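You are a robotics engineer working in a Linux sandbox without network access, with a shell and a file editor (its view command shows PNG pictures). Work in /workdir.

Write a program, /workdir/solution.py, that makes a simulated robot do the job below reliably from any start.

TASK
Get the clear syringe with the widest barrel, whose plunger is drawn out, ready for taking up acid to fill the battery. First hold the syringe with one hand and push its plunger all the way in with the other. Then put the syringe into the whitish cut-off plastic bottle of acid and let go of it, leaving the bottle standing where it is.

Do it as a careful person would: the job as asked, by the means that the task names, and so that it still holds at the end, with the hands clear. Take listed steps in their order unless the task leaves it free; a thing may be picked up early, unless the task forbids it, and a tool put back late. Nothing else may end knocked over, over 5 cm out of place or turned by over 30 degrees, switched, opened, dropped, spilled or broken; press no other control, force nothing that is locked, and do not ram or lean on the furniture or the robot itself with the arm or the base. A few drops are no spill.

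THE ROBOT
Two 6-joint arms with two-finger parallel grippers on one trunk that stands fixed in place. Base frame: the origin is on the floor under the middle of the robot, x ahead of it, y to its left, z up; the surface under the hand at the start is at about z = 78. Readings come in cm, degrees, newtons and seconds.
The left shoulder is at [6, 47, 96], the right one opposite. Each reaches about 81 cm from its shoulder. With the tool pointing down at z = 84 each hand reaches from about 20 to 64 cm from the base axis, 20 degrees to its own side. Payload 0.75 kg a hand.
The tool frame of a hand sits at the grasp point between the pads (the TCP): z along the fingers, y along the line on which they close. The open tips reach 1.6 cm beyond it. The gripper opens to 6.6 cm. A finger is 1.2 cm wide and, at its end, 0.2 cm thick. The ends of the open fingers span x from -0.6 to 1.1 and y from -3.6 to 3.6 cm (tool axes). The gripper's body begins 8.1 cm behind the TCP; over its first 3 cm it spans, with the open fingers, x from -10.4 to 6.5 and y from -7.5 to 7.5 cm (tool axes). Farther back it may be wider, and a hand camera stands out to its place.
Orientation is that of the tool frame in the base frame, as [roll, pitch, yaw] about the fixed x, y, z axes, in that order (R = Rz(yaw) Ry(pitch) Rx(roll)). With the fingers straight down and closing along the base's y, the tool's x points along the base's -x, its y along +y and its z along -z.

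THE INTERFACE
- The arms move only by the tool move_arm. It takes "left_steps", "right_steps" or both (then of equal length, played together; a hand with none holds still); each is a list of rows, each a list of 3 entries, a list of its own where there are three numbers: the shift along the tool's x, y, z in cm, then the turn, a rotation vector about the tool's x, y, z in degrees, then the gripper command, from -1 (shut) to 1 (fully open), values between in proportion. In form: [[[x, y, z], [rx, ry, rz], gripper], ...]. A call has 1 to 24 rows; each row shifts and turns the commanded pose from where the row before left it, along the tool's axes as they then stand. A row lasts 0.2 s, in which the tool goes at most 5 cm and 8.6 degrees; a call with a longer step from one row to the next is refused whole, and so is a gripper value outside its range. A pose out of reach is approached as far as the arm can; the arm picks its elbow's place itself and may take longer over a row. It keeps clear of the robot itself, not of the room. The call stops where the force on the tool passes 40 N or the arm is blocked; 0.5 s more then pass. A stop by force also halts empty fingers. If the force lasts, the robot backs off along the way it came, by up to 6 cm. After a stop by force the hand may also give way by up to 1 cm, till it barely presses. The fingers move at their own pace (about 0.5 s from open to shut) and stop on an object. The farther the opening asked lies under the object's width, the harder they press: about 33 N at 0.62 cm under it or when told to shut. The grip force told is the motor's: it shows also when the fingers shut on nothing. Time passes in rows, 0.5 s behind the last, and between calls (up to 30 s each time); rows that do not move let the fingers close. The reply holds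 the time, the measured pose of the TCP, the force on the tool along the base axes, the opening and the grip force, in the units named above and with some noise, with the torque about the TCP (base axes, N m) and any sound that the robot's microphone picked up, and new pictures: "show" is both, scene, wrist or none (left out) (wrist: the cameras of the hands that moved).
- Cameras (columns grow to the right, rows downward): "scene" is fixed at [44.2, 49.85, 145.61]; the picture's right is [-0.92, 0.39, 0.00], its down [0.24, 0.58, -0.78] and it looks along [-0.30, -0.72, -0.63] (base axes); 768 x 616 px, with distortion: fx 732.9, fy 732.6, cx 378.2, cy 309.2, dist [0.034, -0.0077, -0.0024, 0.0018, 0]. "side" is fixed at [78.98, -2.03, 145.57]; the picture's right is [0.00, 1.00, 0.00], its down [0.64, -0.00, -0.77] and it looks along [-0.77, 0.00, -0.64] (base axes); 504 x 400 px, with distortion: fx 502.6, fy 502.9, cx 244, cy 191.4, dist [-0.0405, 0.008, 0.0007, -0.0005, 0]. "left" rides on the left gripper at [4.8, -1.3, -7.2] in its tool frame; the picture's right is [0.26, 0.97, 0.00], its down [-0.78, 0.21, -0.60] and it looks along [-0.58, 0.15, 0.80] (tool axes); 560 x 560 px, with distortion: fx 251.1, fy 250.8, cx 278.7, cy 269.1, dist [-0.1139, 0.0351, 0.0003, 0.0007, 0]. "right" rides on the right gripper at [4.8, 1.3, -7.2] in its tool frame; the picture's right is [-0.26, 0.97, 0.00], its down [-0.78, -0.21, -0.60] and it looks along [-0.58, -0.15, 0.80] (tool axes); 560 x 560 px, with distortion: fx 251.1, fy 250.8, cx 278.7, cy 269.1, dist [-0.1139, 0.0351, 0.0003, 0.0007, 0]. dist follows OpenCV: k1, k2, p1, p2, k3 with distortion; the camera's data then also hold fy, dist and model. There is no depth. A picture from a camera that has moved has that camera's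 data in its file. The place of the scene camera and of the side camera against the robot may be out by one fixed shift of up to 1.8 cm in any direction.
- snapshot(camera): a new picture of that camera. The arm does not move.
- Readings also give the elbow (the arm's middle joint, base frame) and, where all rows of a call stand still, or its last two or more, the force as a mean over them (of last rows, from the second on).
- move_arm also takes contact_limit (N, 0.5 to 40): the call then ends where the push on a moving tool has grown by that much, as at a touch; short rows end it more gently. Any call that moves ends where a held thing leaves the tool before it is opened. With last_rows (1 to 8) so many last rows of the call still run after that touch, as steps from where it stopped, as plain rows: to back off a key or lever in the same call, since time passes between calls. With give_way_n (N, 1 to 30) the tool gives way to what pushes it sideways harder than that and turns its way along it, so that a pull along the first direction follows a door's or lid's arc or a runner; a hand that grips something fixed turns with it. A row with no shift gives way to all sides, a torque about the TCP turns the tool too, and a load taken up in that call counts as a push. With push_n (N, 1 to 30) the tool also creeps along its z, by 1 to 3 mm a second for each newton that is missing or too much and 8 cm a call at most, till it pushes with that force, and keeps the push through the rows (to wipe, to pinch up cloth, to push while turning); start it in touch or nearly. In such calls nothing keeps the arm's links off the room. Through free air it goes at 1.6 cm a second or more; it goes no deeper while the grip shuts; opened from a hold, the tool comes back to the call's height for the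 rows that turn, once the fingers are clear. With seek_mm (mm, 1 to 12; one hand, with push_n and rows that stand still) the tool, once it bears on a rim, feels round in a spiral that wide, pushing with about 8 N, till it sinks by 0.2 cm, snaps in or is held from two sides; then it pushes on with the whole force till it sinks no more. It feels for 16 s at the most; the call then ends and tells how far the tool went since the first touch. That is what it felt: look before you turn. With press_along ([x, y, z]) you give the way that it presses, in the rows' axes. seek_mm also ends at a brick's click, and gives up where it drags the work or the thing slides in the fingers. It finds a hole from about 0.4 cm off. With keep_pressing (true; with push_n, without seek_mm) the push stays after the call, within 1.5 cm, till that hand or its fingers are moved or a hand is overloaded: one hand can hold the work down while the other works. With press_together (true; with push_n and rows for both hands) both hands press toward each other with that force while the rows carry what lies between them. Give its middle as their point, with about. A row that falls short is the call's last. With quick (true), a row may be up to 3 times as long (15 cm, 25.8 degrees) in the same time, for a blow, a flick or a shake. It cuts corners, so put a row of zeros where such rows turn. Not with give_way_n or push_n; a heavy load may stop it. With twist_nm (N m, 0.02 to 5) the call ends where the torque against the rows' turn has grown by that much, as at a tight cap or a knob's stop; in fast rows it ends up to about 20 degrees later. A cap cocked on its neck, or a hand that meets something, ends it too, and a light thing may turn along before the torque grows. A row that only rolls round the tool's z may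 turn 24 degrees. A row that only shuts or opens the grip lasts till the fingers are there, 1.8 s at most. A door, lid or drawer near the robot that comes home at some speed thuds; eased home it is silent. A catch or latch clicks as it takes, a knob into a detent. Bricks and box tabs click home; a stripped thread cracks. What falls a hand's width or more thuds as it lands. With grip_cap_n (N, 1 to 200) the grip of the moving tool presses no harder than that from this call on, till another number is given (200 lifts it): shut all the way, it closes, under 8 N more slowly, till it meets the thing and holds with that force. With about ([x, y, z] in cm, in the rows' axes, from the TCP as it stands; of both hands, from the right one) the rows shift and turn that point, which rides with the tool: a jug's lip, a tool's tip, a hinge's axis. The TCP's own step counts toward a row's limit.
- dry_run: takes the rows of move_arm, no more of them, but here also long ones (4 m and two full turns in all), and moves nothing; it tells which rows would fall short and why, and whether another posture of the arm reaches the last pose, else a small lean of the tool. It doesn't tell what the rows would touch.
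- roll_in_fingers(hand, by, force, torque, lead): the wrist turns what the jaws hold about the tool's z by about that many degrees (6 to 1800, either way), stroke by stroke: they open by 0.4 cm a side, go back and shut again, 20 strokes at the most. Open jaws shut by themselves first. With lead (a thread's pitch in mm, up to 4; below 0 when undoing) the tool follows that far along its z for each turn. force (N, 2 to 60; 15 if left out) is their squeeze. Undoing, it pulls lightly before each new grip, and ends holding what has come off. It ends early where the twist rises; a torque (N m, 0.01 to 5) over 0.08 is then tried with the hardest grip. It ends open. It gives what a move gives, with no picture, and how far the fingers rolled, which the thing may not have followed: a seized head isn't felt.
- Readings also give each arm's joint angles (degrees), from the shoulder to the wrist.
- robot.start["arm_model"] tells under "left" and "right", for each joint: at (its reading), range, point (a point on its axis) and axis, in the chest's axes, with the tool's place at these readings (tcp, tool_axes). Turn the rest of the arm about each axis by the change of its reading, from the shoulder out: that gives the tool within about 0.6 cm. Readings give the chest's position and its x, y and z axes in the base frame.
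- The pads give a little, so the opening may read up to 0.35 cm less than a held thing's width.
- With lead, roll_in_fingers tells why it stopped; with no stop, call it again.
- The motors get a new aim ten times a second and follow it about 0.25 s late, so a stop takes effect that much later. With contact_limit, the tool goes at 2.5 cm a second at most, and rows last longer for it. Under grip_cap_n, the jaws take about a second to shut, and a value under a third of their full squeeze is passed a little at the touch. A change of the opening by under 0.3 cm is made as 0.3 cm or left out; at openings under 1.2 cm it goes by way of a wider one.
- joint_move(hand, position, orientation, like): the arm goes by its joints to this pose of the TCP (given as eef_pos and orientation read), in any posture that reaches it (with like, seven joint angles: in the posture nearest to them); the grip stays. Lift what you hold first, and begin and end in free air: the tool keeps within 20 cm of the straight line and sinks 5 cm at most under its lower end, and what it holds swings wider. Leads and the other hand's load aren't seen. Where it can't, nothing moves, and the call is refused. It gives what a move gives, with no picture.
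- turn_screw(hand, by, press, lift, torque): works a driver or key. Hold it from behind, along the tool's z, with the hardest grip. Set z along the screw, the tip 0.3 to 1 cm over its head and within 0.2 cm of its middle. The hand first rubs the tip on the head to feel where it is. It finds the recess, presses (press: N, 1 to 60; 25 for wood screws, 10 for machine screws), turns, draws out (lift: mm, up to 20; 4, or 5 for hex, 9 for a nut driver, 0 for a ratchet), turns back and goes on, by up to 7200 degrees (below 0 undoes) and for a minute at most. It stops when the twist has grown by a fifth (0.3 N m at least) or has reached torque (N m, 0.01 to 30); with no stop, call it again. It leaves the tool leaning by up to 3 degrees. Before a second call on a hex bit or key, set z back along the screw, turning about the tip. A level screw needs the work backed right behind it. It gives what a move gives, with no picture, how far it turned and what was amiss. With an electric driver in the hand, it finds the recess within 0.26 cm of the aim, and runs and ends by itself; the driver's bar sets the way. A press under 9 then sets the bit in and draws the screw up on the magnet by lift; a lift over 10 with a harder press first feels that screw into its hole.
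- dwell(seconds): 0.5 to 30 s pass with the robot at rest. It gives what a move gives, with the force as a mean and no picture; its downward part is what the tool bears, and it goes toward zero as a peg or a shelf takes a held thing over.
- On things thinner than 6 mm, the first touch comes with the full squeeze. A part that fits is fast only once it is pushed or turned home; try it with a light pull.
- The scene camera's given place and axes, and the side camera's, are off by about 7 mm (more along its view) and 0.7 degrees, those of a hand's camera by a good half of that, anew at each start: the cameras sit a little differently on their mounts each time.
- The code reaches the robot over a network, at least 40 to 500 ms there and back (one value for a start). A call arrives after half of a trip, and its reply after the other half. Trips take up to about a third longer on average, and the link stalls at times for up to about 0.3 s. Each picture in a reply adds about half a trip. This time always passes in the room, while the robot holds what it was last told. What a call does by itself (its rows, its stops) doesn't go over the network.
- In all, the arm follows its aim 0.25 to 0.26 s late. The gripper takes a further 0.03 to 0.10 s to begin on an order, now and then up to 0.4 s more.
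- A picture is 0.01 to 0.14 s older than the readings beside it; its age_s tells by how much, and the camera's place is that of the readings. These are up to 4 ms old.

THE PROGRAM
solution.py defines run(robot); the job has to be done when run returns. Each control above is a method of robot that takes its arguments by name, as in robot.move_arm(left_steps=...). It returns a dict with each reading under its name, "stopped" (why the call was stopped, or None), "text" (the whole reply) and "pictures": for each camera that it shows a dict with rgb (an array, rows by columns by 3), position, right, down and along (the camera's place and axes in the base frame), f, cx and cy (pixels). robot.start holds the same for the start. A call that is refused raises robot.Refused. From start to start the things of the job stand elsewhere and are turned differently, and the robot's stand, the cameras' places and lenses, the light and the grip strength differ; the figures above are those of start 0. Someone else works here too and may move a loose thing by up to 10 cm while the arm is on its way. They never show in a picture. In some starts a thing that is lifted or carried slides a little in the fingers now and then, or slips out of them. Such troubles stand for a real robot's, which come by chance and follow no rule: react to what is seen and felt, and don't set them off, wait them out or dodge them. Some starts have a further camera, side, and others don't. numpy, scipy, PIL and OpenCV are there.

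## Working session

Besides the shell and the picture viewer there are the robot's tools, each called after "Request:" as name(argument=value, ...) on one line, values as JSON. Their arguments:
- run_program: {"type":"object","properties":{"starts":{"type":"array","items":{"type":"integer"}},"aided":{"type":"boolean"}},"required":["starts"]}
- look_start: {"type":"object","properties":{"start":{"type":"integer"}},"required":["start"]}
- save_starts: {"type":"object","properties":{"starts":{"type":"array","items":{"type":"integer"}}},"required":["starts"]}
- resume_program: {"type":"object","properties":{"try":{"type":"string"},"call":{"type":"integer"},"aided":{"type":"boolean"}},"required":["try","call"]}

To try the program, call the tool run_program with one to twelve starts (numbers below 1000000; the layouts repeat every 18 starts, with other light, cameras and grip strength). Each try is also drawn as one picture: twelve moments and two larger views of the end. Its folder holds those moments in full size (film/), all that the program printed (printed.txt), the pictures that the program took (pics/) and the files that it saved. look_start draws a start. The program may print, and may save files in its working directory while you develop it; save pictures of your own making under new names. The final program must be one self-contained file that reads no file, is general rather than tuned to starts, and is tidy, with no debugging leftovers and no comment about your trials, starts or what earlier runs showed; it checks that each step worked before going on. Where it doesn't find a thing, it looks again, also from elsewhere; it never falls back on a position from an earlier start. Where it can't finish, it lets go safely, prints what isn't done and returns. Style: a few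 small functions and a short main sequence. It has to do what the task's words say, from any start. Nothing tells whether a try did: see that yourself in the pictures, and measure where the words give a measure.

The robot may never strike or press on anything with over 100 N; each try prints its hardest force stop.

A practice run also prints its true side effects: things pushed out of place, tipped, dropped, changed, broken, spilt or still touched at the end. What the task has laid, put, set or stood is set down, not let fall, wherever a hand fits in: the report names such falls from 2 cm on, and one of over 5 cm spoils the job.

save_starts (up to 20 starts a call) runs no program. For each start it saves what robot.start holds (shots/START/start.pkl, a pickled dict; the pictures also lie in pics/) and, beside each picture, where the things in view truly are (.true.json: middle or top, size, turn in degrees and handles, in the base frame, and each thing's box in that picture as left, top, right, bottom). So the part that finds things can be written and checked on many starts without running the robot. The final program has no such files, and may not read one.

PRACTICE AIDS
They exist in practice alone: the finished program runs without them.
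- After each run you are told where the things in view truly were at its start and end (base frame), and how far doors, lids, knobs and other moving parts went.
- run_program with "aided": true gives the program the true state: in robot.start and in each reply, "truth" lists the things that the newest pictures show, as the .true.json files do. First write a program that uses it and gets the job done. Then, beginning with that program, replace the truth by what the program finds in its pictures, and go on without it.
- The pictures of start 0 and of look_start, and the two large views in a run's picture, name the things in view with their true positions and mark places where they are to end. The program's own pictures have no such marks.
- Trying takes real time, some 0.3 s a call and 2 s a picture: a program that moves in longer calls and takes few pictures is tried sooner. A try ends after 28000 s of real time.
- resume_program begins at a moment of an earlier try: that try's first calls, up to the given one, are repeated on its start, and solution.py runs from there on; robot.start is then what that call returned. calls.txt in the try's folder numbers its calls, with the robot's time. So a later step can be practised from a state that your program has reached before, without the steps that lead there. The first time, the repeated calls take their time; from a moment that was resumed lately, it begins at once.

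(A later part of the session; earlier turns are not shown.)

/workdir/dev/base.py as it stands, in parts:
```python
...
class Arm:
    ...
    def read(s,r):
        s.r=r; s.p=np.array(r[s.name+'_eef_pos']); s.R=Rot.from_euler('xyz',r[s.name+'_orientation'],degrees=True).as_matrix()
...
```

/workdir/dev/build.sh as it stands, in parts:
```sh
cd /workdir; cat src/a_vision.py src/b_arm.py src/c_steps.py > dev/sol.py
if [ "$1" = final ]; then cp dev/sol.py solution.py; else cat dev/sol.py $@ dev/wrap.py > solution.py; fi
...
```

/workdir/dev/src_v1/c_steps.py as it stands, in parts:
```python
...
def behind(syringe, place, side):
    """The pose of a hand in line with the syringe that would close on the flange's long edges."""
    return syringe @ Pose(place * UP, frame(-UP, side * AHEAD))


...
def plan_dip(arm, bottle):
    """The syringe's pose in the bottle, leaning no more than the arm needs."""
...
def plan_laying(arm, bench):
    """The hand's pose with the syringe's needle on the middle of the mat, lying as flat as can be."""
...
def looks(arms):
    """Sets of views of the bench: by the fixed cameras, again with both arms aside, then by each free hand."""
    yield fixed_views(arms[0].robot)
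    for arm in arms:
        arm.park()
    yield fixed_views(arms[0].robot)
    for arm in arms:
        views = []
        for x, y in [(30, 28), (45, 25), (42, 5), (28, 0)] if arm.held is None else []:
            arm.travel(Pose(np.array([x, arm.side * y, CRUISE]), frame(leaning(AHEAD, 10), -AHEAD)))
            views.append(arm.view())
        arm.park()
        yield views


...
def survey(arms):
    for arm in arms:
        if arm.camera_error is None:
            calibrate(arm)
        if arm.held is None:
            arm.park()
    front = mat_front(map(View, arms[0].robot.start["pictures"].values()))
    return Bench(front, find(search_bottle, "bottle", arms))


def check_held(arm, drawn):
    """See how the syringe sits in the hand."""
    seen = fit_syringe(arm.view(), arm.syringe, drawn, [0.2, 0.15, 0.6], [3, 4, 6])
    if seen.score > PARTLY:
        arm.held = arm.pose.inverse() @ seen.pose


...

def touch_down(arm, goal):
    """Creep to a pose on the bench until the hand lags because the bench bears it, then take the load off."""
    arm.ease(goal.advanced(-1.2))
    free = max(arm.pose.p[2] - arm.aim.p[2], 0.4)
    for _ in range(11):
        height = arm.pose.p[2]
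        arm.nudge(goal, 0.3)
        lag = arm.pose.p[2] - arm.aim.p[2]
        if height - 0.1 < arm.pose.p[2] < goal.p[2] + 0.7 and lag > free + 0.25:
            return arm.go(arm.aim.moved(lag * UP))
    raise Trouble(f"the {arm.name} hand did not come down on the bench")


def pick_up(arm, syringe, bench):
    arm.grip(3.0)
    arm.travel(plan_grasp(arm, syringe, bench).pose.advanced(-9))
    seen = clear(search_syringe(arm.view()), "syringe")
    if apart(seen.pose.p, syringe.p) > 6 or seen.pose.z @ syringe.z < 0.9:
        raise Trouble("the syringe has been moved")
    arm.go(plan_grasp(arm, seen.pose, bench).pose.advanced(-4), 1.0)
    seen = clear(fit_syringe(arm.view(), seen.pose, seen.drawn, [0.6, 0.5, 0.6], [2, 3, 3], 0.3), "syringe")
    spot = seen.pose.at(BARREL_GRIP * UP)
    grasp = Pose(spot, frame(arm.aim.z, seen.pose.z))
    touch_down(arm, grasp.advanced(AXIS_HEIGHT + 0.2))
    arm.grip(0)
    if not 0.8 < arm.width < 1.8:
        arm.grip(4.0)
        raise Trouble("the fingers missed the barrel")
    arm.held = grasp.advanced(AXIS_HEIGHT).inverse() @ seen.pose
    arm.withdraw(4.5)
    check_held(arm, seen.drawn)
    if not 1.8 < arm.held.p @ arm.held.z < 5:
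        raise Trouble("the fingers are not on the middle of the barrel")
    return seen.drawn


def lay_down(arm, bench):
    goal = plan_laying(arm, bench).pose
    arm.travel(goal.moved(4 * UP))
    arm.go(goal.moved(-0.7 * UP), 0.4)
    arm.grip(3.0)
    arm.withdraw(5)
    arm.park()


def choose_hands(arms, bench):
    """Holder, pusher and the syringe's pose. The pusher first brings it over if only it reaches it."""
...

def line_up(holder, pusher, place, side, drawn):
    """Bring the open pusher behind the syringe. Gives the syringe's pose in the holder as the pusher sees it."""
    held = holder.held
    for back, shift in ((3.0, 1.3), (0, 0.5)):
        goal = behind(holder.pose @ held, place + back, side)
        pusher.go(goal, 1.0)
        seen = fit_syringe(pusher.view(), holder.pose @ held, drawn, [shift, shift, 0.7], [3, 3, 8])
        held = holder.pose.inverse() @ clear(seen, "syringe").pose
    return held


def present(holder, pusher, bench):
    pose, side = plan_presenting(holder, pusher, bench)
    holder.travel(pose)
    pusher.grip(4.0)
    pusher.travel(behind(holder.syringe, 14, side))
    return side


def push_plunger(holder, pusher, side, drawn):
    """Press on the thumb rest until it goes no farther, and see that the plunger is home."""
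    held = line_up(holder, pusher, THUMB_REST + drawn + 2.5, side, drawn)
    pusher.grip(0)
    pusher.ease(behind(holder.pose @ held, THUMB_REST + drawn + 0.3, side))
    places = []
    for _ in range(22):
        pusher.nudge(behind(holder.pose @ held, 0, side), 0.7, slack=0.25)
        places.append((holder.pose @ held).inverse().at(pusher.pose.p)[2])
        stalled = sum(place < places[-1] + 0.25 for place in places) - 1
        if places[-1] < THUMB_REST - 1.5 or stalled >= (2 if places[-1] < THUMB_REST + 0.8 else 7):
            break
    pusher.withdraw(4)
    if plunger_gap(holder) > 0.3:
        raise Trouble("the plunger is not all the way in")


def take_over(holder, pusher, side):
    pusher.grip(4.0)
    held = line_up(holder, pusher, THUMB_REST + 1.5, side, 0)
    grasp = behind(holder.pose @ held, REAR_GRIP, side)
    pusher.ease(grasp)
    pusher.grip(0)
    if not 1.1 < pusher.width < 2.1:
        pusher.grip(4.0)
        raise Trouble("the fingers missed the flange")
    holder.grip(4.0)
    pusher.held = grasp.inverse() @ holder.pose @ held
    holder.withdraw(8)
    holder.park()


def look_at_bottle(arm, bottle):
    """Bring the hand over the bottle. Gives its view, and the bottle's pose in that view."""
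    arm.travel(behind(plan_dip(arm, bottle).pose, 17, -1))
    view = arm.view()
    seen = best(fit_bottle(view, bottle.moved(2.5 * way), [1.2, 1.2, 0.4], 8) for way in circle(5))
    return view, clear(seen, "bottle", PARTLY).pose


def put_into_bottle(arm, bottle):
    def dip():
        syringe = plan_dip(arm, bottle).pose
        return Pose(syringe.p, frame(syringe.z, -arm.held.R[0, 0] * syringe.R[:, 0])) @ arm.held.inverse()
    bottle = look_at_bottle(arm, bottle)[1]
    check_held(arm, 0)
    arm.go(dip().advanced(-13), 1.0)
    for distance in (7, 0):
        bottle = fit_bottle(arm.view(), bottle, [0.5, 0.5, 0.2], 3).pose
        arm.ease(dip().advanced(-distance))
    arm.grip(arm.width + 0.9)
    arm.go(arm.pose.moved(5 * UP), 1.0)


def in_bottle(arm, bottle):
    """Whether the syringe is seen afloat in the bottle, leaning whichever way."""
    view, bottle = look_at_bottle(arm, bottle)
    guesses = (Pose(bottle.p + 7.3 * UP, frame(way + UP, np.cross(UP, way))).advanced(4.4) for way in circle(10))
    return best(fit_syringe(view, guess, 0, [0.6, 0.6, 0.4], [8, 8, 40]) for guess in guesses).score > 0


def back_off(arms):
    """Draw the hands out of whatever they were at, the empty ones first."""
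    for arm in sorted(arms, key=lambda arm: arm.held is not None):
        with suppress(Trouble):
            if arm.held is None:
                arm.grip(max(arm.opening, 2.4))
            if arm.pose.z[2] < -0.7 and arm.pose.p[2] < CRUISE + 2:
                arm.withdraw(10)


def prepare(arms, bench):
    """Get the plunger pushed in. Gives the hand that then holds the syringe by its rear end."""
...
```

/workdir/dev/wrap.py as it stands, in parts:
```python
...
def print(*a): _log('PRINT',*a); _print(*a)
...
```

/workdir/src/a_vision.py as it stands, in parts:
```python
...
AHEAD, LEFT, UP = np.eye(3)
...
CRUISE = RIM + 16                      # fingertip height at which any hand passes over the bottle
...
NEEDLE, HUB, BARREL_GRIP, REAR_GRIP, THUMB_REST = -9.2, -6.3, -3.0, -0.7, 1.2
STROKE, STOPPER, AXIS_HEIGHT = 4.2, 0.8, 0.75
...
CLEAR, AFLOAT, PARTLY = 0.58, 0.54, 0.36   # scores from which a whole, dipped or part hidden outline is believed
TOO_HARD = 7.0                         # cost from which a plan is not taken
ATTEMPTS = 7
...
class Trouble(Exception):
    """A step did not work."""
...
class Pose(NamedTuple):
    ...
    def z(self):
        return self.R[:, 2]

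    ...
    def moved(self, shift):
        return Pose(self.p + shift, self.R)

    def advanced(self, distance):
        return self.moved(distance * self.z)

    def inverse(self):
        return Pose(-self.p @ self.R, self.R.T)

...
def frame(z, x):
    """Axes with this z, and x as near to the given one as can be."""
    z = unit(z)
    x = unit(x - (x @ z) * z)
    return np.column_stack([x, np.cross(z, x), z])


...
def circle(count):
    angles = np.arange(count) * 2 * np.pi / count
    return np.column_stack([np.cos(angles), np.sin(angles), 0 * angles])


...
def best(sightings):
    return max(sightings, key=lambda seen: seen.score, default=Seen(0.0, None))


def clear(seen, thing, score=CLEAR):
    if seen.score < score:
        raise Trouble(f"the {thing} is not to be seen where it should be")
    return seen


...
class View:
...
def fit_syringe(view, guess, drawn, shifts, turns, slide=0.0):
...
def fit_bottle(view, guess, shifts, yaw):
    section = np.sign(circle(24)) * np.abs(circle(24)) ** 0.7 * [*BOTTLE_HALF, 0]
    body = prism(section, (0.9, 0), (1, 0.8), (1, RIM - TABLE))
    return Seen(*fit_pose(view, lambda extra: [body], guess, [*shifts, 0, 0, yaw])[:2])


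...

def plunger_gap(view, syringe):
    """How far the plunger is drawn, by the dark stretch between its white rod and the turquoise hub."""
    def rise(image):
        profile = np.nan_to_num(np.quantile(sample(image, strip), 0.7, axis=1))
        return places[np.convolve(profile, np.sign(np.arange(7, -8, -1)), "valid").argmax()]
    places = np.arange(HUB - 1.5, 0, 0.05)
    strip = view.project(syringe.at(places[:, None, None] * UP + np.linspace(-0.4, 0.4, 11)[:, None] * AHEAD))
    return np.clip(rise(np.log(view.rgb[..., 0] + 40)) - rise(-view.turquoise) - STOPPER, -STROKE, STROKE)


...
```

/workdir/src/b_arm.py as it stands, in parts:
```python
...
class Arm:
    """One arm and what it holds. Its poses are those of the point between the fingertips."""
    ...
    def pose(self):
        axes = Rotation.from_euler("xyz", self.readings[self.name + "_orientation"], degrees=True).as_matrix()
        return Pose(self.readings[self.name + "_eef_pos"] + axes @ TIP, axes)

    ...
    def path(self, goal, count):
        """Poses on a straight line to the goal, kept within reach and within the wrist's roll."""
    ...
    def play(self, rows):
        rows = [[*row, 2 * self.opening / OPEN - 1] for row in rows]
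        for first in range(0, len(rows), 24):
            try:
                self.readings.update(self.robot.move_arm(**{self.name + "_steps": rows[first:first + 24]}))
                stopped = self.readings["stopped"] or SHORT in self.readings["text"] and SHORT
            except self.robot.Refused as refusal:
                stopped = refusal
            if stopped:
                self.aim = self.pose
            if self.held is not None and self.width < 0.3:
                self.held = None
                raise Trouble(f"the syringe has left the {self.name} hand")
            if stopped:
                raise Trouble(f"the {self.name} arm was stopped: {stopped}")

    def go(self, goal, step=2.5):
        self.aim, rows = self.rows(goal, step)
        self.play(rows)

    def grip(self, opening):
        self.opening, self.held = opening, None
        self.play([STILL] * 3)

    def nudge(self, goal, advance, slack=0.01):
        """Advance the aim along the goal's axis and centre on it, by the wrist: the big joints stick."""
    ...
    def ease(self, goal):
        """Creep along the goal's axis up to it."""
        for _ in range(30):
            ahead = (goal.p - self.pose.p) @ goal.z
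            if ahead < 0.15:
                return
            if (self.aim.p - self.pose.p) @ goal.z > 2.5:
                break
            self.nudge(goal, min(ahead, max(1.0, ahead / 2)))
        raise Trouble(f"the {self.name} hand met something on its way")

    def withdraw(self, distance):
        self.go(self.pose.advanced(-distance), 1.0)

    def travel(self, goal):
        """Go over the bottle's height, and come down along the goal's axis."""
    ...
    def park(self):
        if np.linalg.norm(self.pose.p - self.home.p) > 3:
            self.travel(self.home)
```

```bash
cd /workdir && cat > dev/ed.py <<'E'
A,B,C='src/a_vision.py','src/b_arm.py','src/c_steps.py'
def sub(path, old, new):
    s=open(path).read(); assert s.count(old)==1,(path,old,s.count(old)); open(path,'w').write(s.replace(old,new))
def tail(path, start, new):
    s=open(path).read(); assert s.count(start)==1; open(path,'w').write(s[:s.index(start)]+new)
E
python3 - <<'E'
import sys; sys.path.insert(0,'dev')
from ed import *
sub(A,"return np.clip(rise(np.log(view.rgb[..., 0] + 40)) - rise(-view.turquoise) - STOPPER, -STROKE, STROKE)","return abs(rise(np.log(view.rgb[..., 0] + 40)) - rise(-view.turquoise) - STOPPER)")
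sub(B,'''        """Creep along the goal's axis up to it."""
        for _ in range(30):
            ahead = (goal.p - self.pose.p) @ goal.z
            if ahead < 0.15:
                return
            if (self.aim.p - self.pose.p) @ goal.z > 2.5:
                break
            self.nudge(goal, min(ahead, max(1.0, ahead / 2)))
''','''        """Creep along the goal's axis up to it, but only while on that axis."""
        for _ in range(30):
            *aside, ahead = (goal.p - self.pose.p) @ goal.R
            centred = np.hypot(*aside) < 0.5 + abs(ahead) / 5
            if centred and ahead < 0.15:
                return
            if (self.aim.p - self.pose.p) @ goal.z > 2.5:
                break
            self.nudge(goal, centred * min(ahead, max(1.0, ahead / 2)))
''')
sub(B,"""        self.play(rows)

    def grip""","""        self.play(rows)
        if np.linalg.norm(self.aim.p - self.pose.p) > 5:
            self.aim = self.pose
            raise Trouble(f"the {self.name} arm did not follow")

    def grip""")
sub(B,"if self.held is not None and self.width","if self.held and self.width")
sub(C,'''def check_held(arm, drawn):
    """See how the syringe sits in the hand."""
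    seen = fit_syringe(arm.view(), arm.syringe, drawn, [0.2, 0.15, 0.6], [3, 4, 6])''','''def check_held(arm):
    """See how the syringe sits in the hand."""
    seen = fit_syringe(arm.view(), arm.syringe, arm.drawn, [0.2, 0.15, 0.6], [3, 4, 6])''')
s=open(C).read(); i=s.index('def plunger_gap'); j=s.index('def touch_down'); open(C,'w').write(s[:i]+s[j:])
sub(C,"""    arm.held = grasp.advanced(AXIS_HEIGHT).inverse() @ seen.pose
    arm.withdraw(4.5)
    check_held(arm, seen.drawn)""","""    arm.held, arm.drawn = grasp.advanced(AXIS_HEIGHT).inverse() @ seen.pose, seen.drawn
    arm.withdraw(4.5)
    check_held(arm)""")
sub(C,"""    return seen.drawn
""","")
sub(C,"""    goal = plan_laying(arm, bench).pose
    arm.travel(goal.moved(4 * UP))
    arm.go(goal.moved(-0.7 * UP), 0.4)""","""    arm.travel(plan_laying(arm, bench).pose.moved(9 * UP))
    check_held(arm)
    goal = plan_laying(arm, bench).pose
    arm.go(goal.moved(4 * UP))
    arm.go(goal.moved(-0.7 * UP), 0.4)""")
sub(C,"def line_up(holder, pusher, place, side, drawn):","def line_up(holder, pusher, side, distance):")
sub(C,"behind(holder.pose @ held, place + back, side)","behind(holder.pose @ held, THUMB_REST + holder.drawn + distance + back, side)")
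sub(C,"holder.pose @ held, drawn, [shift","holder.pose @ held, holder.drawn, [shift")
sub(C,"def push_plunger(holder, pusher, side, drawn):","def push_plunger(holder, pusher, side):")
sub(C,"line_up(holder, pusher, THUMB_REST + drawn + 2.5, side, drawn)","line_up(holder, pusher, side, 2.5)")
sub(C,"THUMB_REST + drawn + 0.3","THUMB_REST + holder.drawn + 0.3")
sub(C,"""    if plunger_gap(holder) > 0.3:
        raise Trouble("the plunger is not all the way in")
""","""    holder.drawn = min(holder.drawn, plunger_gap(holder.view(), holder.syringe))
    if holder.drawn > 0.32:
        raise Trouble("the plunger is not all the way in")
    holder.drawn = pusher.drawn = 0.0
""")
sub(C,"line_up(holder, pusher, THUMB_REST + 1.5, side, 0)","line_up(holder, pusher, side, 1.5)")
sub(C,"""    holder.grip(4.0)
    pusher.held = grasp.inverse() @ holder.pose @ held
""","""    pusher.held = Pose(grasp.p, pusher.pose.R).inverse() @ holder.pose @ held
    holder.grip(4.0)
""")
tail(C,"def look_at_bottle",'''def look_at_bottle(arm, bottle):
    """Bring the hand over the bottle. Gives its view, and the bottle as seen in it."""
    arm.travel(behind(plan_dip(arm, bottle).pose, 17, -1))
    view = arm.view()
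    seen = best(fit_bottle(view, bottle.moved(2.5 * way), [1.2, 1.2, 0.4], 8) for way in circle(5))
    return view, clear(seen, "bottle", PARTLY)


def in_bottle(arm, bottle):
    """Whether the syringe is seen afloat in the bottle, leaning whichever way."""
    view, seen = look_at_bottle(arm, bottle)
    guesses = (Pose(seen.pose.p + 7.3 * UP, frame(way + UP, np.cross(UP, way))).advanced(4.4) for way in circle(12))
    return best(fit_syringe(view, guess, 0, [0.6, 0.6, 0.4], [8, 8, 40]) for guess in guesses).score > AFLOAT


def put_into_bottle(arm, bottle):
    def dip():
        syringe = plan_dip(arm, bottle).pose
        return Pose(syringe.p, frame(syringe.z, -arm.held.R[0, 0] * syringe.R[:, 0])) @ arm.held.inverse()
    score, bottle, _ = look_at_bottle(arm, bottle)[1]
    check_held(arm)
    arm.go(dip().advanced(-13), 1.0)
    for distance in (7, 0):
        bottle = clear(fit_bottle(arm.view(), bottle, [0.5, 0.5, 0.2], 3), "bottle", 0.55 * score).pose
        arm.ease(dip().advanced(-distance))
    arm.grip(arm.width + 0.9)
    arm.go(arm.pose.moved(5 * UP), 1.0)
    if not in_bottle(arm, bottle):
        raise Trouble("the syringe is not to be seen in the bottle")


def back_off(arms):
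    """Draw the hands out of whatever they were at, the empty ones first."""
    for arm in sorted(arms, key=lambda arm: bool(arm.held)):
        with suppress(Trouble):
            if not arm.held:
                arm.grip(max(arm.opening, 2.4))
            if arm.pose.z[2] < -0.7 and arm.pose.p[2] < CRUISE + 2:
                arm.withdraw(10)


def free_hands(arms, bench):
    for arm in sorted(arms, key=lambda arm: bool(arm.held)):
        if arm.held:
            lay_down(arm, bench)
        arm.park()


def prepare(arms, bench):
    """Get the plunger pushed in. Gives the hand that then holds the syringe by its rear end."""
    free_hands(arms, bench)
    holder, pusher, syringe = choose_hands(arms, bench)
    pick_up(holder, syringe, bench)
    side = present(holder, pusher, bench)
    push_plunger(holder, pusher, side)
    take_over(holder, pusher, side)
    return pusher


def still_prepared(carrier, bottle):
    """Whether, after a mishap, the syringe is in a hand that reaches the bottle, or in the bottle."""
    return plan_dip(carrier, bottle).cost < TOO_HARD if carrier.held else in_bottle(carrier, bottle)


def run(robot):
    readings = dict(robot.start)
    arms = [Arm(robot, name, readings) for name in ("left", "right")]
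    bench = carrier = None
    for _ in range(ATTEMPTS):
        try:
            bench = survey(arms)
            if not (carrier and still_prepared(carrier, bench.bottle)):
                carrier = prepare(arms, bench)
            if carrier.held:
                put_into_bottle(carrier, bench.bottle)
            print("Done: the plunger is in and the syringe is in the bottle.")
            break
        except Trouble as trouble:
            print(f"Trouble: {trouble}.")
            back_off(arms)
    else:
        print("Not done: the syringe is not in the bottle" + ("." if carrier else ", and its plunger may be out."))
    with suppress(Trouble):
        free_hands(arms, bench)
''')
sub(C,"if arm.held is None else []","if not arm.held else []")
sub(C,"""        if arm.held is None:
            arm.park()""","""        if not arm.held:
            arm.park()""")
E
sh dev/build.sh && python3 dev/t9.py
```

```text
0 grasp 0.0/1.0 [ 0.  0. -1.] dip 0.0/3.8 front 21.0 [33. -5. 96.] [-0.09 -0.15  0.98] [  41.   43. -125.   51.  -29.] [  54.   29.   -0.   86. -123.] 0.6s
1 grasp 0.1/1.5 [ 0.  0. -1.] dip 0.0/15.8 front 19.0 [ 31. -15.  99.] [0. 0. 1.] [  48.   53. -134.   46.  -35.] [  53.   21.    0.  100. -128.] 0.6s
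2 grasp 1.4/0.0 [ 0.01 -0.09 -1.  ] dip 0.0/47.5 front 20.0 [ 32. -20.  96.] [ 0. -0.  1.] [  53.   62. -125.   37.  -45.] [48. 15.  0. 92. 46.] 0.6s
3 grasp 0.0/29.1 [ 0.  0. -1.] dip 2.0/14.7 front 39.0 [43.  0. 96.] [-0.21 -0.27  0.94] [  45.   45. -103.   49.  -39.] [57. 41.  0. 81. 50.] 0.6s
4 grasp 0.5/4.1 [ 0.03 -0.08 -1.  ] dip 0.0/2.7 front 23.5 [35.5 -5.  96. ] [-0.1  -0.14  0.98] [  47.   53. -104.   66.  -44.] [55. 32.  0. 88. 69.] 0.5s
5 grasp 0.7/5.4 [ 0.02 -0.09 -1.  ] dip 0.0/23.0 front 24.0 [ 36. -15.  99.] [ 0. -0.  1.] [  51.   57. -126.   46.  -43.] [ 55.  29.   0. 103.  52.] 0.6s
6 grasp 1.2/1.4 [ 0.17 -0.03 -0.98] dip 0.0/7.4 front 20.0 [32. -5. 96.] [-0.09 -0.15  0.98] [  40.   42. -126.   51.  -28.] [54. 28.  0. 86. 48.] 0.6s
7 grasp 0.0/2.9 [ 0.  0. -1.] dip 0.0/20.3 front 25.0 [ 37. -10.  96.] [-0.11 -0.13  0.98] [  47.   52. -120.   47.  -37.] [  52.   25.   -0.   84. -130.] 0.6s
8 grasp 0.0/30.9 [ 0.  0. -1.] dip 3.7/0.2 front 19.5 [ 31.5 -20.   99. ] [0. 0. 1.] [  53.   61. -131.   40.  -41.] [50. 14.  0. 98. 46.] 0.6s
9 grasp 0.0/2.1 [ 0.  0. -1.] dip 0.0/11.0 front 19.0 [ 31. -10.  99.] [ 0. -0.  1.] [  44.   47. -134.   53.  -31.] [  56.   30.    0.  104. -124.] 0.6s
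10 grasp 3.2/2.4 [ 0.3  -0.18 -0.94] dip 0.0/40.6 front 24.5 [ 32.5 -15.  103. ] [-0. -0.  1.] [  50.   60. -146.   65.  -28.] [ 56.  26.  -0. 110.  55.] 0.6s
11 grasp 3.6/1.5 [ 0.18 -0.18 -0.97] dip 0.0/23.1 front 19.5 [ 31.5 -10.   99. ] [ 0. -0.  1.] [  44.   47. -133.   53.  -32.] [ 56.  32.   0. 105.  40.] 0.6s
12 grasp 0.0/0.0 [ 0.  0. -1.] dip 0.0/12.9 front 19.0 [ 31. -15.  99.] [-0. -0.  1.] [  48.   53. -134.   46.  -35.] [  53.   21.   -0.  100. -128.] 0.6s
13 grasp 1.7/2.8 [ 0.17  0.01 -0.98] dip 0.0/21.1 front 23.5 [ 31.5 -10.   99. ] [0. 0. 1.] [  44.   47. -133.   53.  -32.] [ 56.  32.  -0. 105.  45.] 0.6s
14 grasp 0.0/24.4 [ 0.  0. -1.] dip 0.0/21.9 front 19.5 [ 31.5 -10.   99. ] [-0.  0.  1.] [  44.   47. -133.   53.  -32.] [ 56.  32.  -0. 105.  55.] 0.6s
15 grasp 0.0/7.2 [ 0.  0. -1.] dip 0.0/15.9 front 34.5 [ 42.5 -10.   96. ] [-0.12 -0.12  0.98] [  51.   58. -111.   48.  -45.] [56. 34.  0. 89. 45.] 0.6s
16 grasp 2.4/28.9 [ 0.08 -0.1  -0.99] dip 3.0/28.0 front 44.5 [48.5 -5.  96. ] [-0.24 -0.24  0.94] [  49.   51. -119.   32.  -30.] [57. 41.  0. 81. 33.] 0.6s
17 grasp 0.0/1.0 [ 0.  0. -1.] dip 0.0/4.3 front 19.5 [31.5 -5.  96. ] [-0.09 -0.15  0.98] [  40.   42. -127.   51.  -27.] [53. 27.  0. 86. 58.] 0.6s
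```

Request:
run_program(starts=[57,58,59,62,64,65,69,70,71,72,3039,4044])

```text
start 57: the program ran to its end; ended at 174 s after 111 calls; force stops 0; side effects: none; picture: runs/011_start57/film.png
truly, at the start (base frame, cm): wide syringe middle [42.6, 14.5, 78.7], turned 73.0 degrees; wide syringe plunger middle [40.7, 8.0, 78.9], slid to 3.5 (shut 0.0, open 4.2); cut-off plastic bottle middle [53.2, -9.8, 84.3], turned 178.0 degrees
truly, at the end (base frame, cm): wide syringe middle [53.8, -9.5, 85.3], turned 16.0 degrees; wide syringe plunger middle [51.3, -10.2, 87.3], slid to -0.0 (shut 0.0, open 4.2); cut-off plastic bottle middle [53.2, -9.8, 84.3], turned 178.0 degrees
truly, parts that move: wide syringe plunger slides from 0 (shut) to 42 (open) mm: 35 at the start, -0 to 35 on the way, -0 at the end; voltmeter clip jaw turns from 0 (shut) to 27 (open) degrees: -0 at the start, -0 to -0 on the way, -0 at the end; voltmeter dial turns from 0 (shut) to 55 (open) degrees: 0 at the start, 0 to 0 on the way, 0 at the end; fan switch turns from -12 (shut) to 12 (open) degrees: -12 at the start, -12 to -12 on the way, -12 at the end; tweezers arm turns from 0 (shut) to 5 (open) degrees: -0 at the start, -0 to -0 on the way, -0 at the end
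Done: the plunger is in and the syringe is in the bottle.

start 58: the program ran to its end; ended at 139 s after 114 calls; force stops 0; side effects: none; picture: runs/011_start58/film.png
truly, at the start (base frame, cm): wide syringe middle [43.2, 4.9, 78.7], turned 112.0 degrees; wide syringe plunger middle [45.8, -1.4, 78.9], slid to 3.5 (shut 0.0, open 4.2); cut-off plastic bottle middle [29.8, -12.1, 84.3], turned 44.0 degrees; blue and yellow business card middle [56.9, 15.1, 78.0], turned 0.0 degrees; white business card middle [56.8, 20.7, 78.0], turned 0.0 degrees
truly, at the end (base frame, cm): wide syringe middle [29.2, -12.5, 85.3], turned -146.0 degrees; wide syringe plunger middle [31.4, -11.0, 87.3], slid to -0.0 (shut 0.0, open 4.2); cut-off plastic bottle middle [29.8, -12.1, 84.3], turned 44.0 degrees; black meter lead middle [55.1, -42.2, 78.3]; red probe lead middle [55.3, -48.0, 78.2]
truly, parts that move: wide syringe plunger slides from 0 (shut) to 42 (open) mm: 35 at the start, -0 to 35 on the way, -0 at the end; voltmeter clip jaw turns from 0 (shut) to 27 (open) degrees: -0 at the start, -0 to -0 on the way, -0 at the end; tweezers arm turns from 0 (shut) to 5 (open) degrees: -0 at the start, -0 to -0 on the way, -0 at the end
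Done: the plunger is in and the syringe is in the bottle.

start 59: the program ran to its end; ended at 268 s after 179 calls; force stops 0; side effects: none; picture: runs/011_start59/film.png
truly, at the start (base frame, cm): wide syringe middle [45.8, 4.4, 78.7], turned 12.0 degrees; wide syringe plunger middle [39.2, 3.1, 78.9], slid to 3.5 (shut 0.0, open 4.2); cut-off plastic bottle middle [34.0, -25.3, 84.3], turned 8.0 degrees; blue and yellow business card middle [56.8, 10.2, 78.0], turned 1.0 degrees; white business card middle [56.8, 15.8, 78.0], turned 1.0 degrees; tarnished steel ruler middle [61.8, -15.0, 78.1], turned -91.0 degrees
truly, at the end (base frame, cm): wide syringe middle [33.5, -25.9, 85.3], turned -158.0 degrees; wide syringe plunger middle [35.9, -24.9, 87.3], slid to -0.0 (shut 0.0, open 4.2); cut-off plastic bottle middle [34.0, -25.3, 84.3], turned 8.0 degrees; black meter lead middle [55.1, -47.2, 78.3]; red probe lead middle [55.3, -53.0, 78.2]
truly, parts that move: wide syringe plunger slides from 0 (shut) to 42 (open) mm: 35 at the start, -0 to 35 on the way, -0 at the end; voltmeter clip jaw turns from 0 (shut) to 27 (open) degrees: -0 at the start, -0 to -0 on the way, -0 at the end; tweezers arm turns from 0 (shut) to 5 (open) degrees: -0 at the start, -0 to -0 on the way, -0 at the end; voltmeter dial turns from 0 (shut) to 55 (open) degrees: 0 at the start, 0 to 0 on the way, 0 at the end
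Trouble: the plunger is not all the way in.
Done: the plunger is in and the syringe is in the bottle.

start 62: the program ran to its end; ended at 144 s after 115 calls; force stops 0; side effects: none; picture: runs/011_start62/film.png
truly, at the start (base frame, cm): wide syringe middle [27.6, 23.0, 78.7], turned 156.0 degrees; wide syringe plunger middle [33.8, 20.2, 78.9], slid to 3.5 (shut 0.0, open 4.2); cut-off plastic bottle middle [40.6, 10.5, 84.3], turned -90.0 degrees; black meter lead middle [50.1, -47.2, 78.3]; red probe lead middle [50.3, -53.0, 78.2]
truly, at the end (base frame, cm): wide syringe middle [40.6, 11.0, 85.5], turned 71.0 degrees; wide syringe plunger middle [39.8, 8.5, 87.5], slid to -0.0 (shut 0.0, open 4.2); cut-off plastic bottle middle [40.2, 10.4, 84.3], turned -92.0 degrees; black meter lead middle [50.1, -47.2, 78.3]; red probe lead middle [50.3, -53.0, 78.2]; voltmeter dial middle [60.2, -46.0, 81.5], turned to 0.0 degrees (shut 0.0, open 55.0); red test probe middle [58.9, -37.3, 78.8], turned -8.0 degrees; voltmeter clip jaw middle [57.1, -33.0, 78.5], turned to -0.0 degrees (shut 0.0, open 27.0); voltmeter clip middle [57.2, -32.0, 78.5], turned 5.0 degrees
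truly, parts that move: wide syringe plunger slides from 0 (shut) to 42 (open) mm: 35 at the start, -0 to 35 on the way, -0 at the end; voltmeter dial turns from 0 (shut) to 55 (open) degrees: 0 at the start, 0 to 0 on the way, 0 at the end; voltmeter clip jaw turns from 0 (shut) to 27 (open) degrees: -0 at the start, -0 to -0 on the way, -0 at the end; tweezers arm turns from 0 (shut) to 5 (open) degrees: -0 at the start, -0 to -0 on the way, -0 at the end
Done: the plunger is in and the syringe is in the bottle.

start 64: the program ran to its end; ended at 156 s after 114 calls; force stops 0; side effects: none; picture: runs/011_start64/film.png
truly, at the start (base frame, cm): wide syringe middle [46.4, 0.0, 78.7], turned 136.0 degrees; wide syringe plunger middle [51.2, -4.7, 78.9], slid to 3.5 (shut 0.0, open 4.2); cut-off plastic bottle middle [46.1, -29.3, 84.3], turned -70.0 degrees; blue and yellow business card middle [56.9, 15.1, 78.0], turned 0.0 degrees; black meter lead middle [55.1, -42.2, 78.3]
truly, at the end (base frame, cm): wide syringe middle [45.5, -29.3, 84.8], turned 175.0 degrees; wide syringe plunger middle [47.5, -29.5, 87.5], slid to -0.0 (shut 0.0, open 4.2); cut-off plastic bottle middle [46.1, -29.3, 84.3], turned -70.0 degrees; black meter lead middle [55.1, -42.2, 78.3]; red probe lead middle [55.3, -48.0, 78.2]
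truly, parts that move: wide syringe plunger slides from 0 (shut) to 42 (open) mm: 35 at the start, -0 to 35 on the way, -0 at the end; voltmeter clip jaw turns from 0 (shut) to 27 (open) degrees: -0 at the start, -0 to -0 on the way, -0 at the end; voltmeter dial turns from 0 (shut) to 55 (open) degrees: 0 at the start, 0 to 0 on the way, 0 at the end; tweezers arm turns from 0 (shut) to 5 (open) degrees: -0 at the start, -0 to -0 on the way, -0 at the end; fan switch turns from -12 (shut) to 12 (open) degrees: -12 at the start, -12 to -12 on the way, -12 at the end
Done: the plunger is in and the syringe is in the bottle.

start 65: the program ran to its end; ended at 174 s after 115 calls; force stops 0; side effects: none; picture: runs/011_start65/film.png
truly, at the start (base frame, cm): wide syringe middle [28.8, -12.1, 78.7], turned -135.0 degrees; wide syringe plunger middle [33.6, -7.3, 78.9], slid to 3.5 (shut 0.0, open 4.2); cut-off plastic bottle middle [34.9, -25.0, 84.3], turned -15.0 degrees
truly, at the end (base frame, cm): wide syringe middle [34.2, -25.3, 85.3], turned -179.0 degrees; wide syringe plunger middle [36.8, -25.2, 87.3], slid to -0.0 (shut 0.0, open 4.2); cut-off plastic bottle middle [34.9, -25.0, 84.3], turned -15.0 degrees; black meter lead middle [50.1, -52.2, 78.3]; red probe lead middle [50.3, -58.0, 78.2]; voltmeter clip jaw middle [57.1, -38.0, 78.5], turned to -0.0 degrees (shut 0.0, open 27.0); voltmeter clip middle [57.2, -37.0, 78.5], turned 5.0 degrees; red test probe middle [58.9, -42.3, 78.8], turned -8.0 degrees; voltmeter dial middle [60.2, -51.0, 81.5], turned to 0.0 degrees (shut 0.0, open 55.0)
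truly, parts that move: wide syringe plunger slides from 0 (shut) to 42 (open) mm: 35 at the start, -0 to 35 on the way, -0 at the end; voltmeter clip jaw turns from 0 (shut) to 27 (open) degrees: -0 at the start, -0 to -0 on the way, -0 at the end; voltmeter dial turns from 0 (shut) to 55 (open) degrees: 0 at the start, 0 to 0 on the way, 0 at the end; tweezers arm turns from 0 (shut) to 5 (open) degrees: -0 at the start, -0 to -0 on the way, -0 at the end
Done: the plunger is in and the syringe is in the bottle.

start 69: the program ran to its end; ended at 156 s after 111 calls; force stops 0; side effects: none; picture: runs/011_start69/film.png
truly, at the start (base frame, cm): wide syringe middle [40.2, 8.2, 78.7], turned -44.0 degrees; wide syringe plunger middle [35.4, 12.9, 78.9], slid to 3.5 (shut 0.0, open 4.2); cut-off plastic bottle middle [42.3, -18.0, 84.3], turned -127.0 degrees
truly, at the end (base frame, cm): wide syringe middle [41.6, -18.3, 85.3], turned -143.0 degrees; wide syringe plunger middle [43.7, -16.7, 87.3], slid to -0.0 (shut 0.0, open 4.2); cut-off plastic bottle middle [42.3, -18.0, 84.3], turned -127.0 degrees
truly, parts that move: wide syringe plunger slides from 0 (shut) to 42 (open) mm: 35 at the start, 0 to 35 on the way, -0 at the end; voltmeter clip jaw turns from 0 (shut) to 27 (open) degrees: -0 at the start, -0 to -0 on the way, -0 at the end; voltmeter dial turns from 0 (shut) to 55 (open) degrees: 0 at the start, 0 to 0 on the way, 0 at the end
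Done: the plunger is in and the syringe is in the bottle.

start 70: the program ran to its end; ended at 152 s after 115 calls; force stops 0; side effects: none; picture: runs/011_start70/film.png
truly, at the start (base frame, cm): wide syringe middle [53.2, 8.9, 78.7], turned -7.0 degrees; wide syringe plunger middle [46.5, 9.7, 78.9], slid to 3.5 (shut 0.0, open 4.2); cut-off plastic bottle middle [60.3, -11.7, 84.3], turned -73.0 degrees
truly, at the end (base frame, cm): wide syringe middle [60.5, -11.1, 85.2], turned 78.0 degrees; wide syringe plunger middle [60.0, -13.5, 87.4], slid to -0.0 (shut 0.0, open 4.2); cut-off plastic bottle middle [60.3, -11.7, 84.3], turned -73.0 degrees
truly, parts that move: wide syringe plunger slides from 0 (shut) to 42 (open) mm: 35 at the start, -0 to 35 on the way, -0 at the end; voltmeter clip jaw turns from 0 (shut) to 27 (open) degrees: -0 at the start, -0 to -0 on the way, -0 at the end; tweezers arm turns from 0 (shut) to 5 (open) degrees: -0 at the start, -0 to -0 on the way, -0 at the end
Done: the plunger is in and the syringe is in the bottle.

start 71: the program ran to its end; ended at 131 s after 109 calls; force stops 0; side effects: none; picture: runs/011_start71/film.png
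truly, at the start (base frame, cm): wide syringe middle [31.6, 6.1, 78.7], turned 68.0 degrees; wide syringe plunger middle [29.0, -0.2, 78.9], slid to 3.5 (shut 0.0, open 4.2); cut-off plastic bottle middle [33.2, -16.2, 84.3], turned -91.0 degrees; blue and yellow business card middle [51.9, 10.1, 78.0], turned 0.0 degrees; white business card middle [51.8, 15.7, 78.0], turned 0.0 degrees; tarnished steel ruler middle [56.8, -15.0, 78.1], turned -91.0 degrees; voltmeter clip middle [57.2, -32.0, 78.5], turned 5.0 degrees; voltmeter clip jaw middle [57.1, -33.0, 78.5], turned to -0.0 degrees (shut 0.0, open 27.0)
truly, at the end (base frame, cm): wide syringe middle [32.9, -16.8, 85.4], turned -109.0 degrees; wide syringe plunger middle [33.8, -14.3, 87.3], slid to -0.0 (shut 0.0, open 4.2); cut-off plastic bottle middle [33.2, -16.2, 84.3], turned -91.0 degrees; black meter lead middle [50.1, -47.2, 78.3]; red probe lead middle [50.3, -53.0, 78.2]; voltmeter dial middle [60.2, -46.0, 81.5], turned to 0.0 degrees (shut 0.0, open 55.0); red test probe middle [58.9, -37.3, 78.8], turned -8.0 degrees; voltmeter clip jaw middle [57.1, -33.0, 78.5], turned to -0.0 degrees (shut 0.0, open 27.0); voltmeter clip middle [57.2, -32.0, 78.5], turned 5.0 degrees
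truly, parts that move: wide syringe plunger slides from 0 (shut) to 42 (open) mm: 35 at the start, -0 to 35 on the way, -0 at the end; voltmeter clip jaw turns from 0 (shut) to 27 (open) degrees: -0 at the start, -0 to -0 on the way, -0 at the end; tweezers arm turns from 0 (shut) to 5 (open) degrees: -0 at the start, -0 to -0 on the way, -0 at the end; voltmeter dial turns from 0 (shut) to 55 (open) degrees: 0 at the start, 0 to 0 on the way, 0 at the end
Done: the plunger is in and the syringe is in the bottle.

start 72: the program ran to its end; ended at 178 s after 111 calls; force stops 0; side effects: none; picture: runs/011_start72/film.png
truly, at the start (base frame, cm): wide syringe middle [24.6, 6.8, 78.7], turned -156.0 degrees; wide syringe plunger middle [30.8, 9.6, 78.9], slid to 3.5 (shut 0.0, open 4.2); cut-off plastic bottle middle [38.3, -12.6, 84.3], turned -27.0 degrees; white business card middle [51.8, 15.8, 78.0], turned 1.0 degrees; blue and yellow business card middle [51.8, 10.2, 78.0], turned 1.0 degrees; tarnished steel ruler middle [56.8, -15.0, 78.1], turned -91.0 degrees; open motorcycle battery middle [66.1, 19.8, 82.4], turned -91.0 degrees
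truly, at the end (base frame, cm): wide syringe middle [37.7, -12.4, 85.2], turned 170.0 degrees; wide syringe plunger middle [40.3, -12.9, 87.2], slid to -0.0 (shut 0.0, open 4.2); cut-off plastic bottle middle [38.3, -12.6, 84.3], turned -27.0 degrees; black meter lead middle [50.1, -47.2, 78.3]; red probe lead middle [50.3, -53.0, 78.2]; voltmeter dial middle [60.2, -46.0, 81.5], turned to 0.0 degrees (shut 0.0, open 55.0); red test probe middle [58.9, -37.3, 78.8], turned -8.0 degrees; voltmeter clip jaw middle [57.1, -33.0, 78.5], turned to -0.0 degrees (shut 0.0, open 27.0); voltmeter clip middle [57.2, -32.0, 78.5], turned 5.0 degrees
truly, parts that move: wide syringe plunger slides from 0 (shut) to 42 (open) mm: 35 at the start, -0 to 35 on the way, -0 at the end; voltmeter dial turns from 0 (shut) to 55 (open) degrees: 0 at the start, 0 to 0 on the way, 0 at the end; voltmeter clip jaw turns from 0 (shut) to 27 (open) degrees: -0 at the start, -0 to -0 on the way, -0 at the end; tweezers arm turns from 0 (shut) to 5 (open) degrees: -0 at the start, -0 to -0 on the way, -0 at the end
Done: the plunger is in and the syringe is in the bottle.

start 3039: the program ran to its end; ended at 209 s after 168 calls; force stops 2, the hardest at 40 N; side effects: none; picture: runs/011_start3039/film.png
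truly, at the start (base frame, cm): wide syringe middle [40.2, 8.2, 78.7], turned -44.0 degrees; wide syringe plunger middle [35.4, 12.9, 78.9], slid to 3.5 (shut 0.0, open 4.2); cut-off plastic bottle middle [42.3, -18.0, 84.3], turned -127.0 degrees
truly, at the end (base frame, cm): wide syringe middle [41.7, -18.4, 85.3], turned -140.0 degrees; wide syringe plunger middle [43.7, -16.7, 87.3], slid to -0.0 (shut 0.0, open 4.2); cut-off plastic bottle middle [42.3, -18.0, 84.3], turned -127.0 degrees
truly, parts that move: wide syringe plunger slides from 0 (shut) to 42 (open) mm: 35 at the start, -0 to 35 on the way, -0 at the end; voltmeter clip jaw turns from 0 (shut) to 27 (open) degrees: -0 at the start, -0 to -0 on the way, -0 at the end; voltmeter dial turns from 0 (shut) to 55 (open) degrees: 0 at the start, 0 to 0 on the way, 0 at the end
Trouble: the left arm was stopped: stopped in row 1 (left hand): the force on the tool passed its limit at 40 N (the readings are from after the stop); the commanded pose is now the measured one.
Trouble: the left arm was stopped: stopped in row 1 (left hand): the force on the tool passed its limit at 40 N (the readings are from after the stop); the commanded pose is now the measured one.
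Done: the plunger is in and the syringe is in the bottle.

start 4044: the program ran to its end; ended at 179 s after 112 calls; force stops 0; side effects: none; picture: runs/011_start4044/film.png
truly, at the start (base frame, cm): wide syringe middle [25.0, 3.3, 78.7], turned 79.0 degrees; wide syringe plunger middle [23.7, -3.3, 78.9], slid to 3.5 (shut 0.0, open 4.2); cut-off plastic bottle middle [39.6, -17.7, 84.3], turned 90.0 degrees; voltmeter clip middle [57.2, -27.0, 78.5], turned 5.0 degrees; voltmeter clip jaw middle [57.1, -28.0, 78.5], turned to -0.0 degrees (shut 0.0, open 27.0); black meter lead middle [50.1, -42.2, 78.3]; red test probe middle [58.9, -32.3, 78.8], turned -8.0 degrees; blue and yellow business card middle [51.8, 15.2, 78.0], turned 1.0 degrees; tarnished steel ruler middle [56.8, -10.0, 78.1], turned -91.0 degrees; voltmeter dial middle [60.2, -41.0, 81.5], turned to 0.0 degrees (shut 0.0, open 55.0); white business card middle [51.8, 20.8, 78.0], turned 1.0 degrees; red probe lead middle [50.3, -48.0, 78.2]
truly, at the end (base frame, cm): wide syringe middle [39.2, -18.3, 85.4], turned -106.0 degrees; wide syringe plunger middle [39.9, -15.8, 87.4], slid to -0.0 (shut 0.0, open 4.2); cut-off plastic bottle middle [39.6, -17.7, 84.3], turned 90.0 degrees; black meter lead middle [50.1, -42.2, 78.3]; red probe lead middle [50.3, -48.0, 78.2]; voltmeter dial middle [60.2, -41.0, 81.5], turned to 0.0 degrees (shut 0.0, open 55.0)
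truly, parts that move: wide syringe plunger slides from 0 (shut) to 42 (open) mm: 35 at the start, -0 to 35 on the way, -0 at the end; voltmeter clip jaw turns from 0 (shut) to 27 (open) degrees: -0 at the start, -0 to -0 on the way, -0 at the end; voltmeter dial turns from 0 (shut) to 55 (open) degrees: 0 at the start, 0 to 0 on the way, 0 at the end; fan switch turns from -12 (shut) to 12 (open) degrees: -12 at the start, -12 to -12 on the way, -12 at the end; tweezers arm turns from 0 (shut) to 5 (open) degrees: -0 at the start, -0 to -0 on the way, -0 at the end
Done: the plunger is in and the syringe is in the bottle.
```

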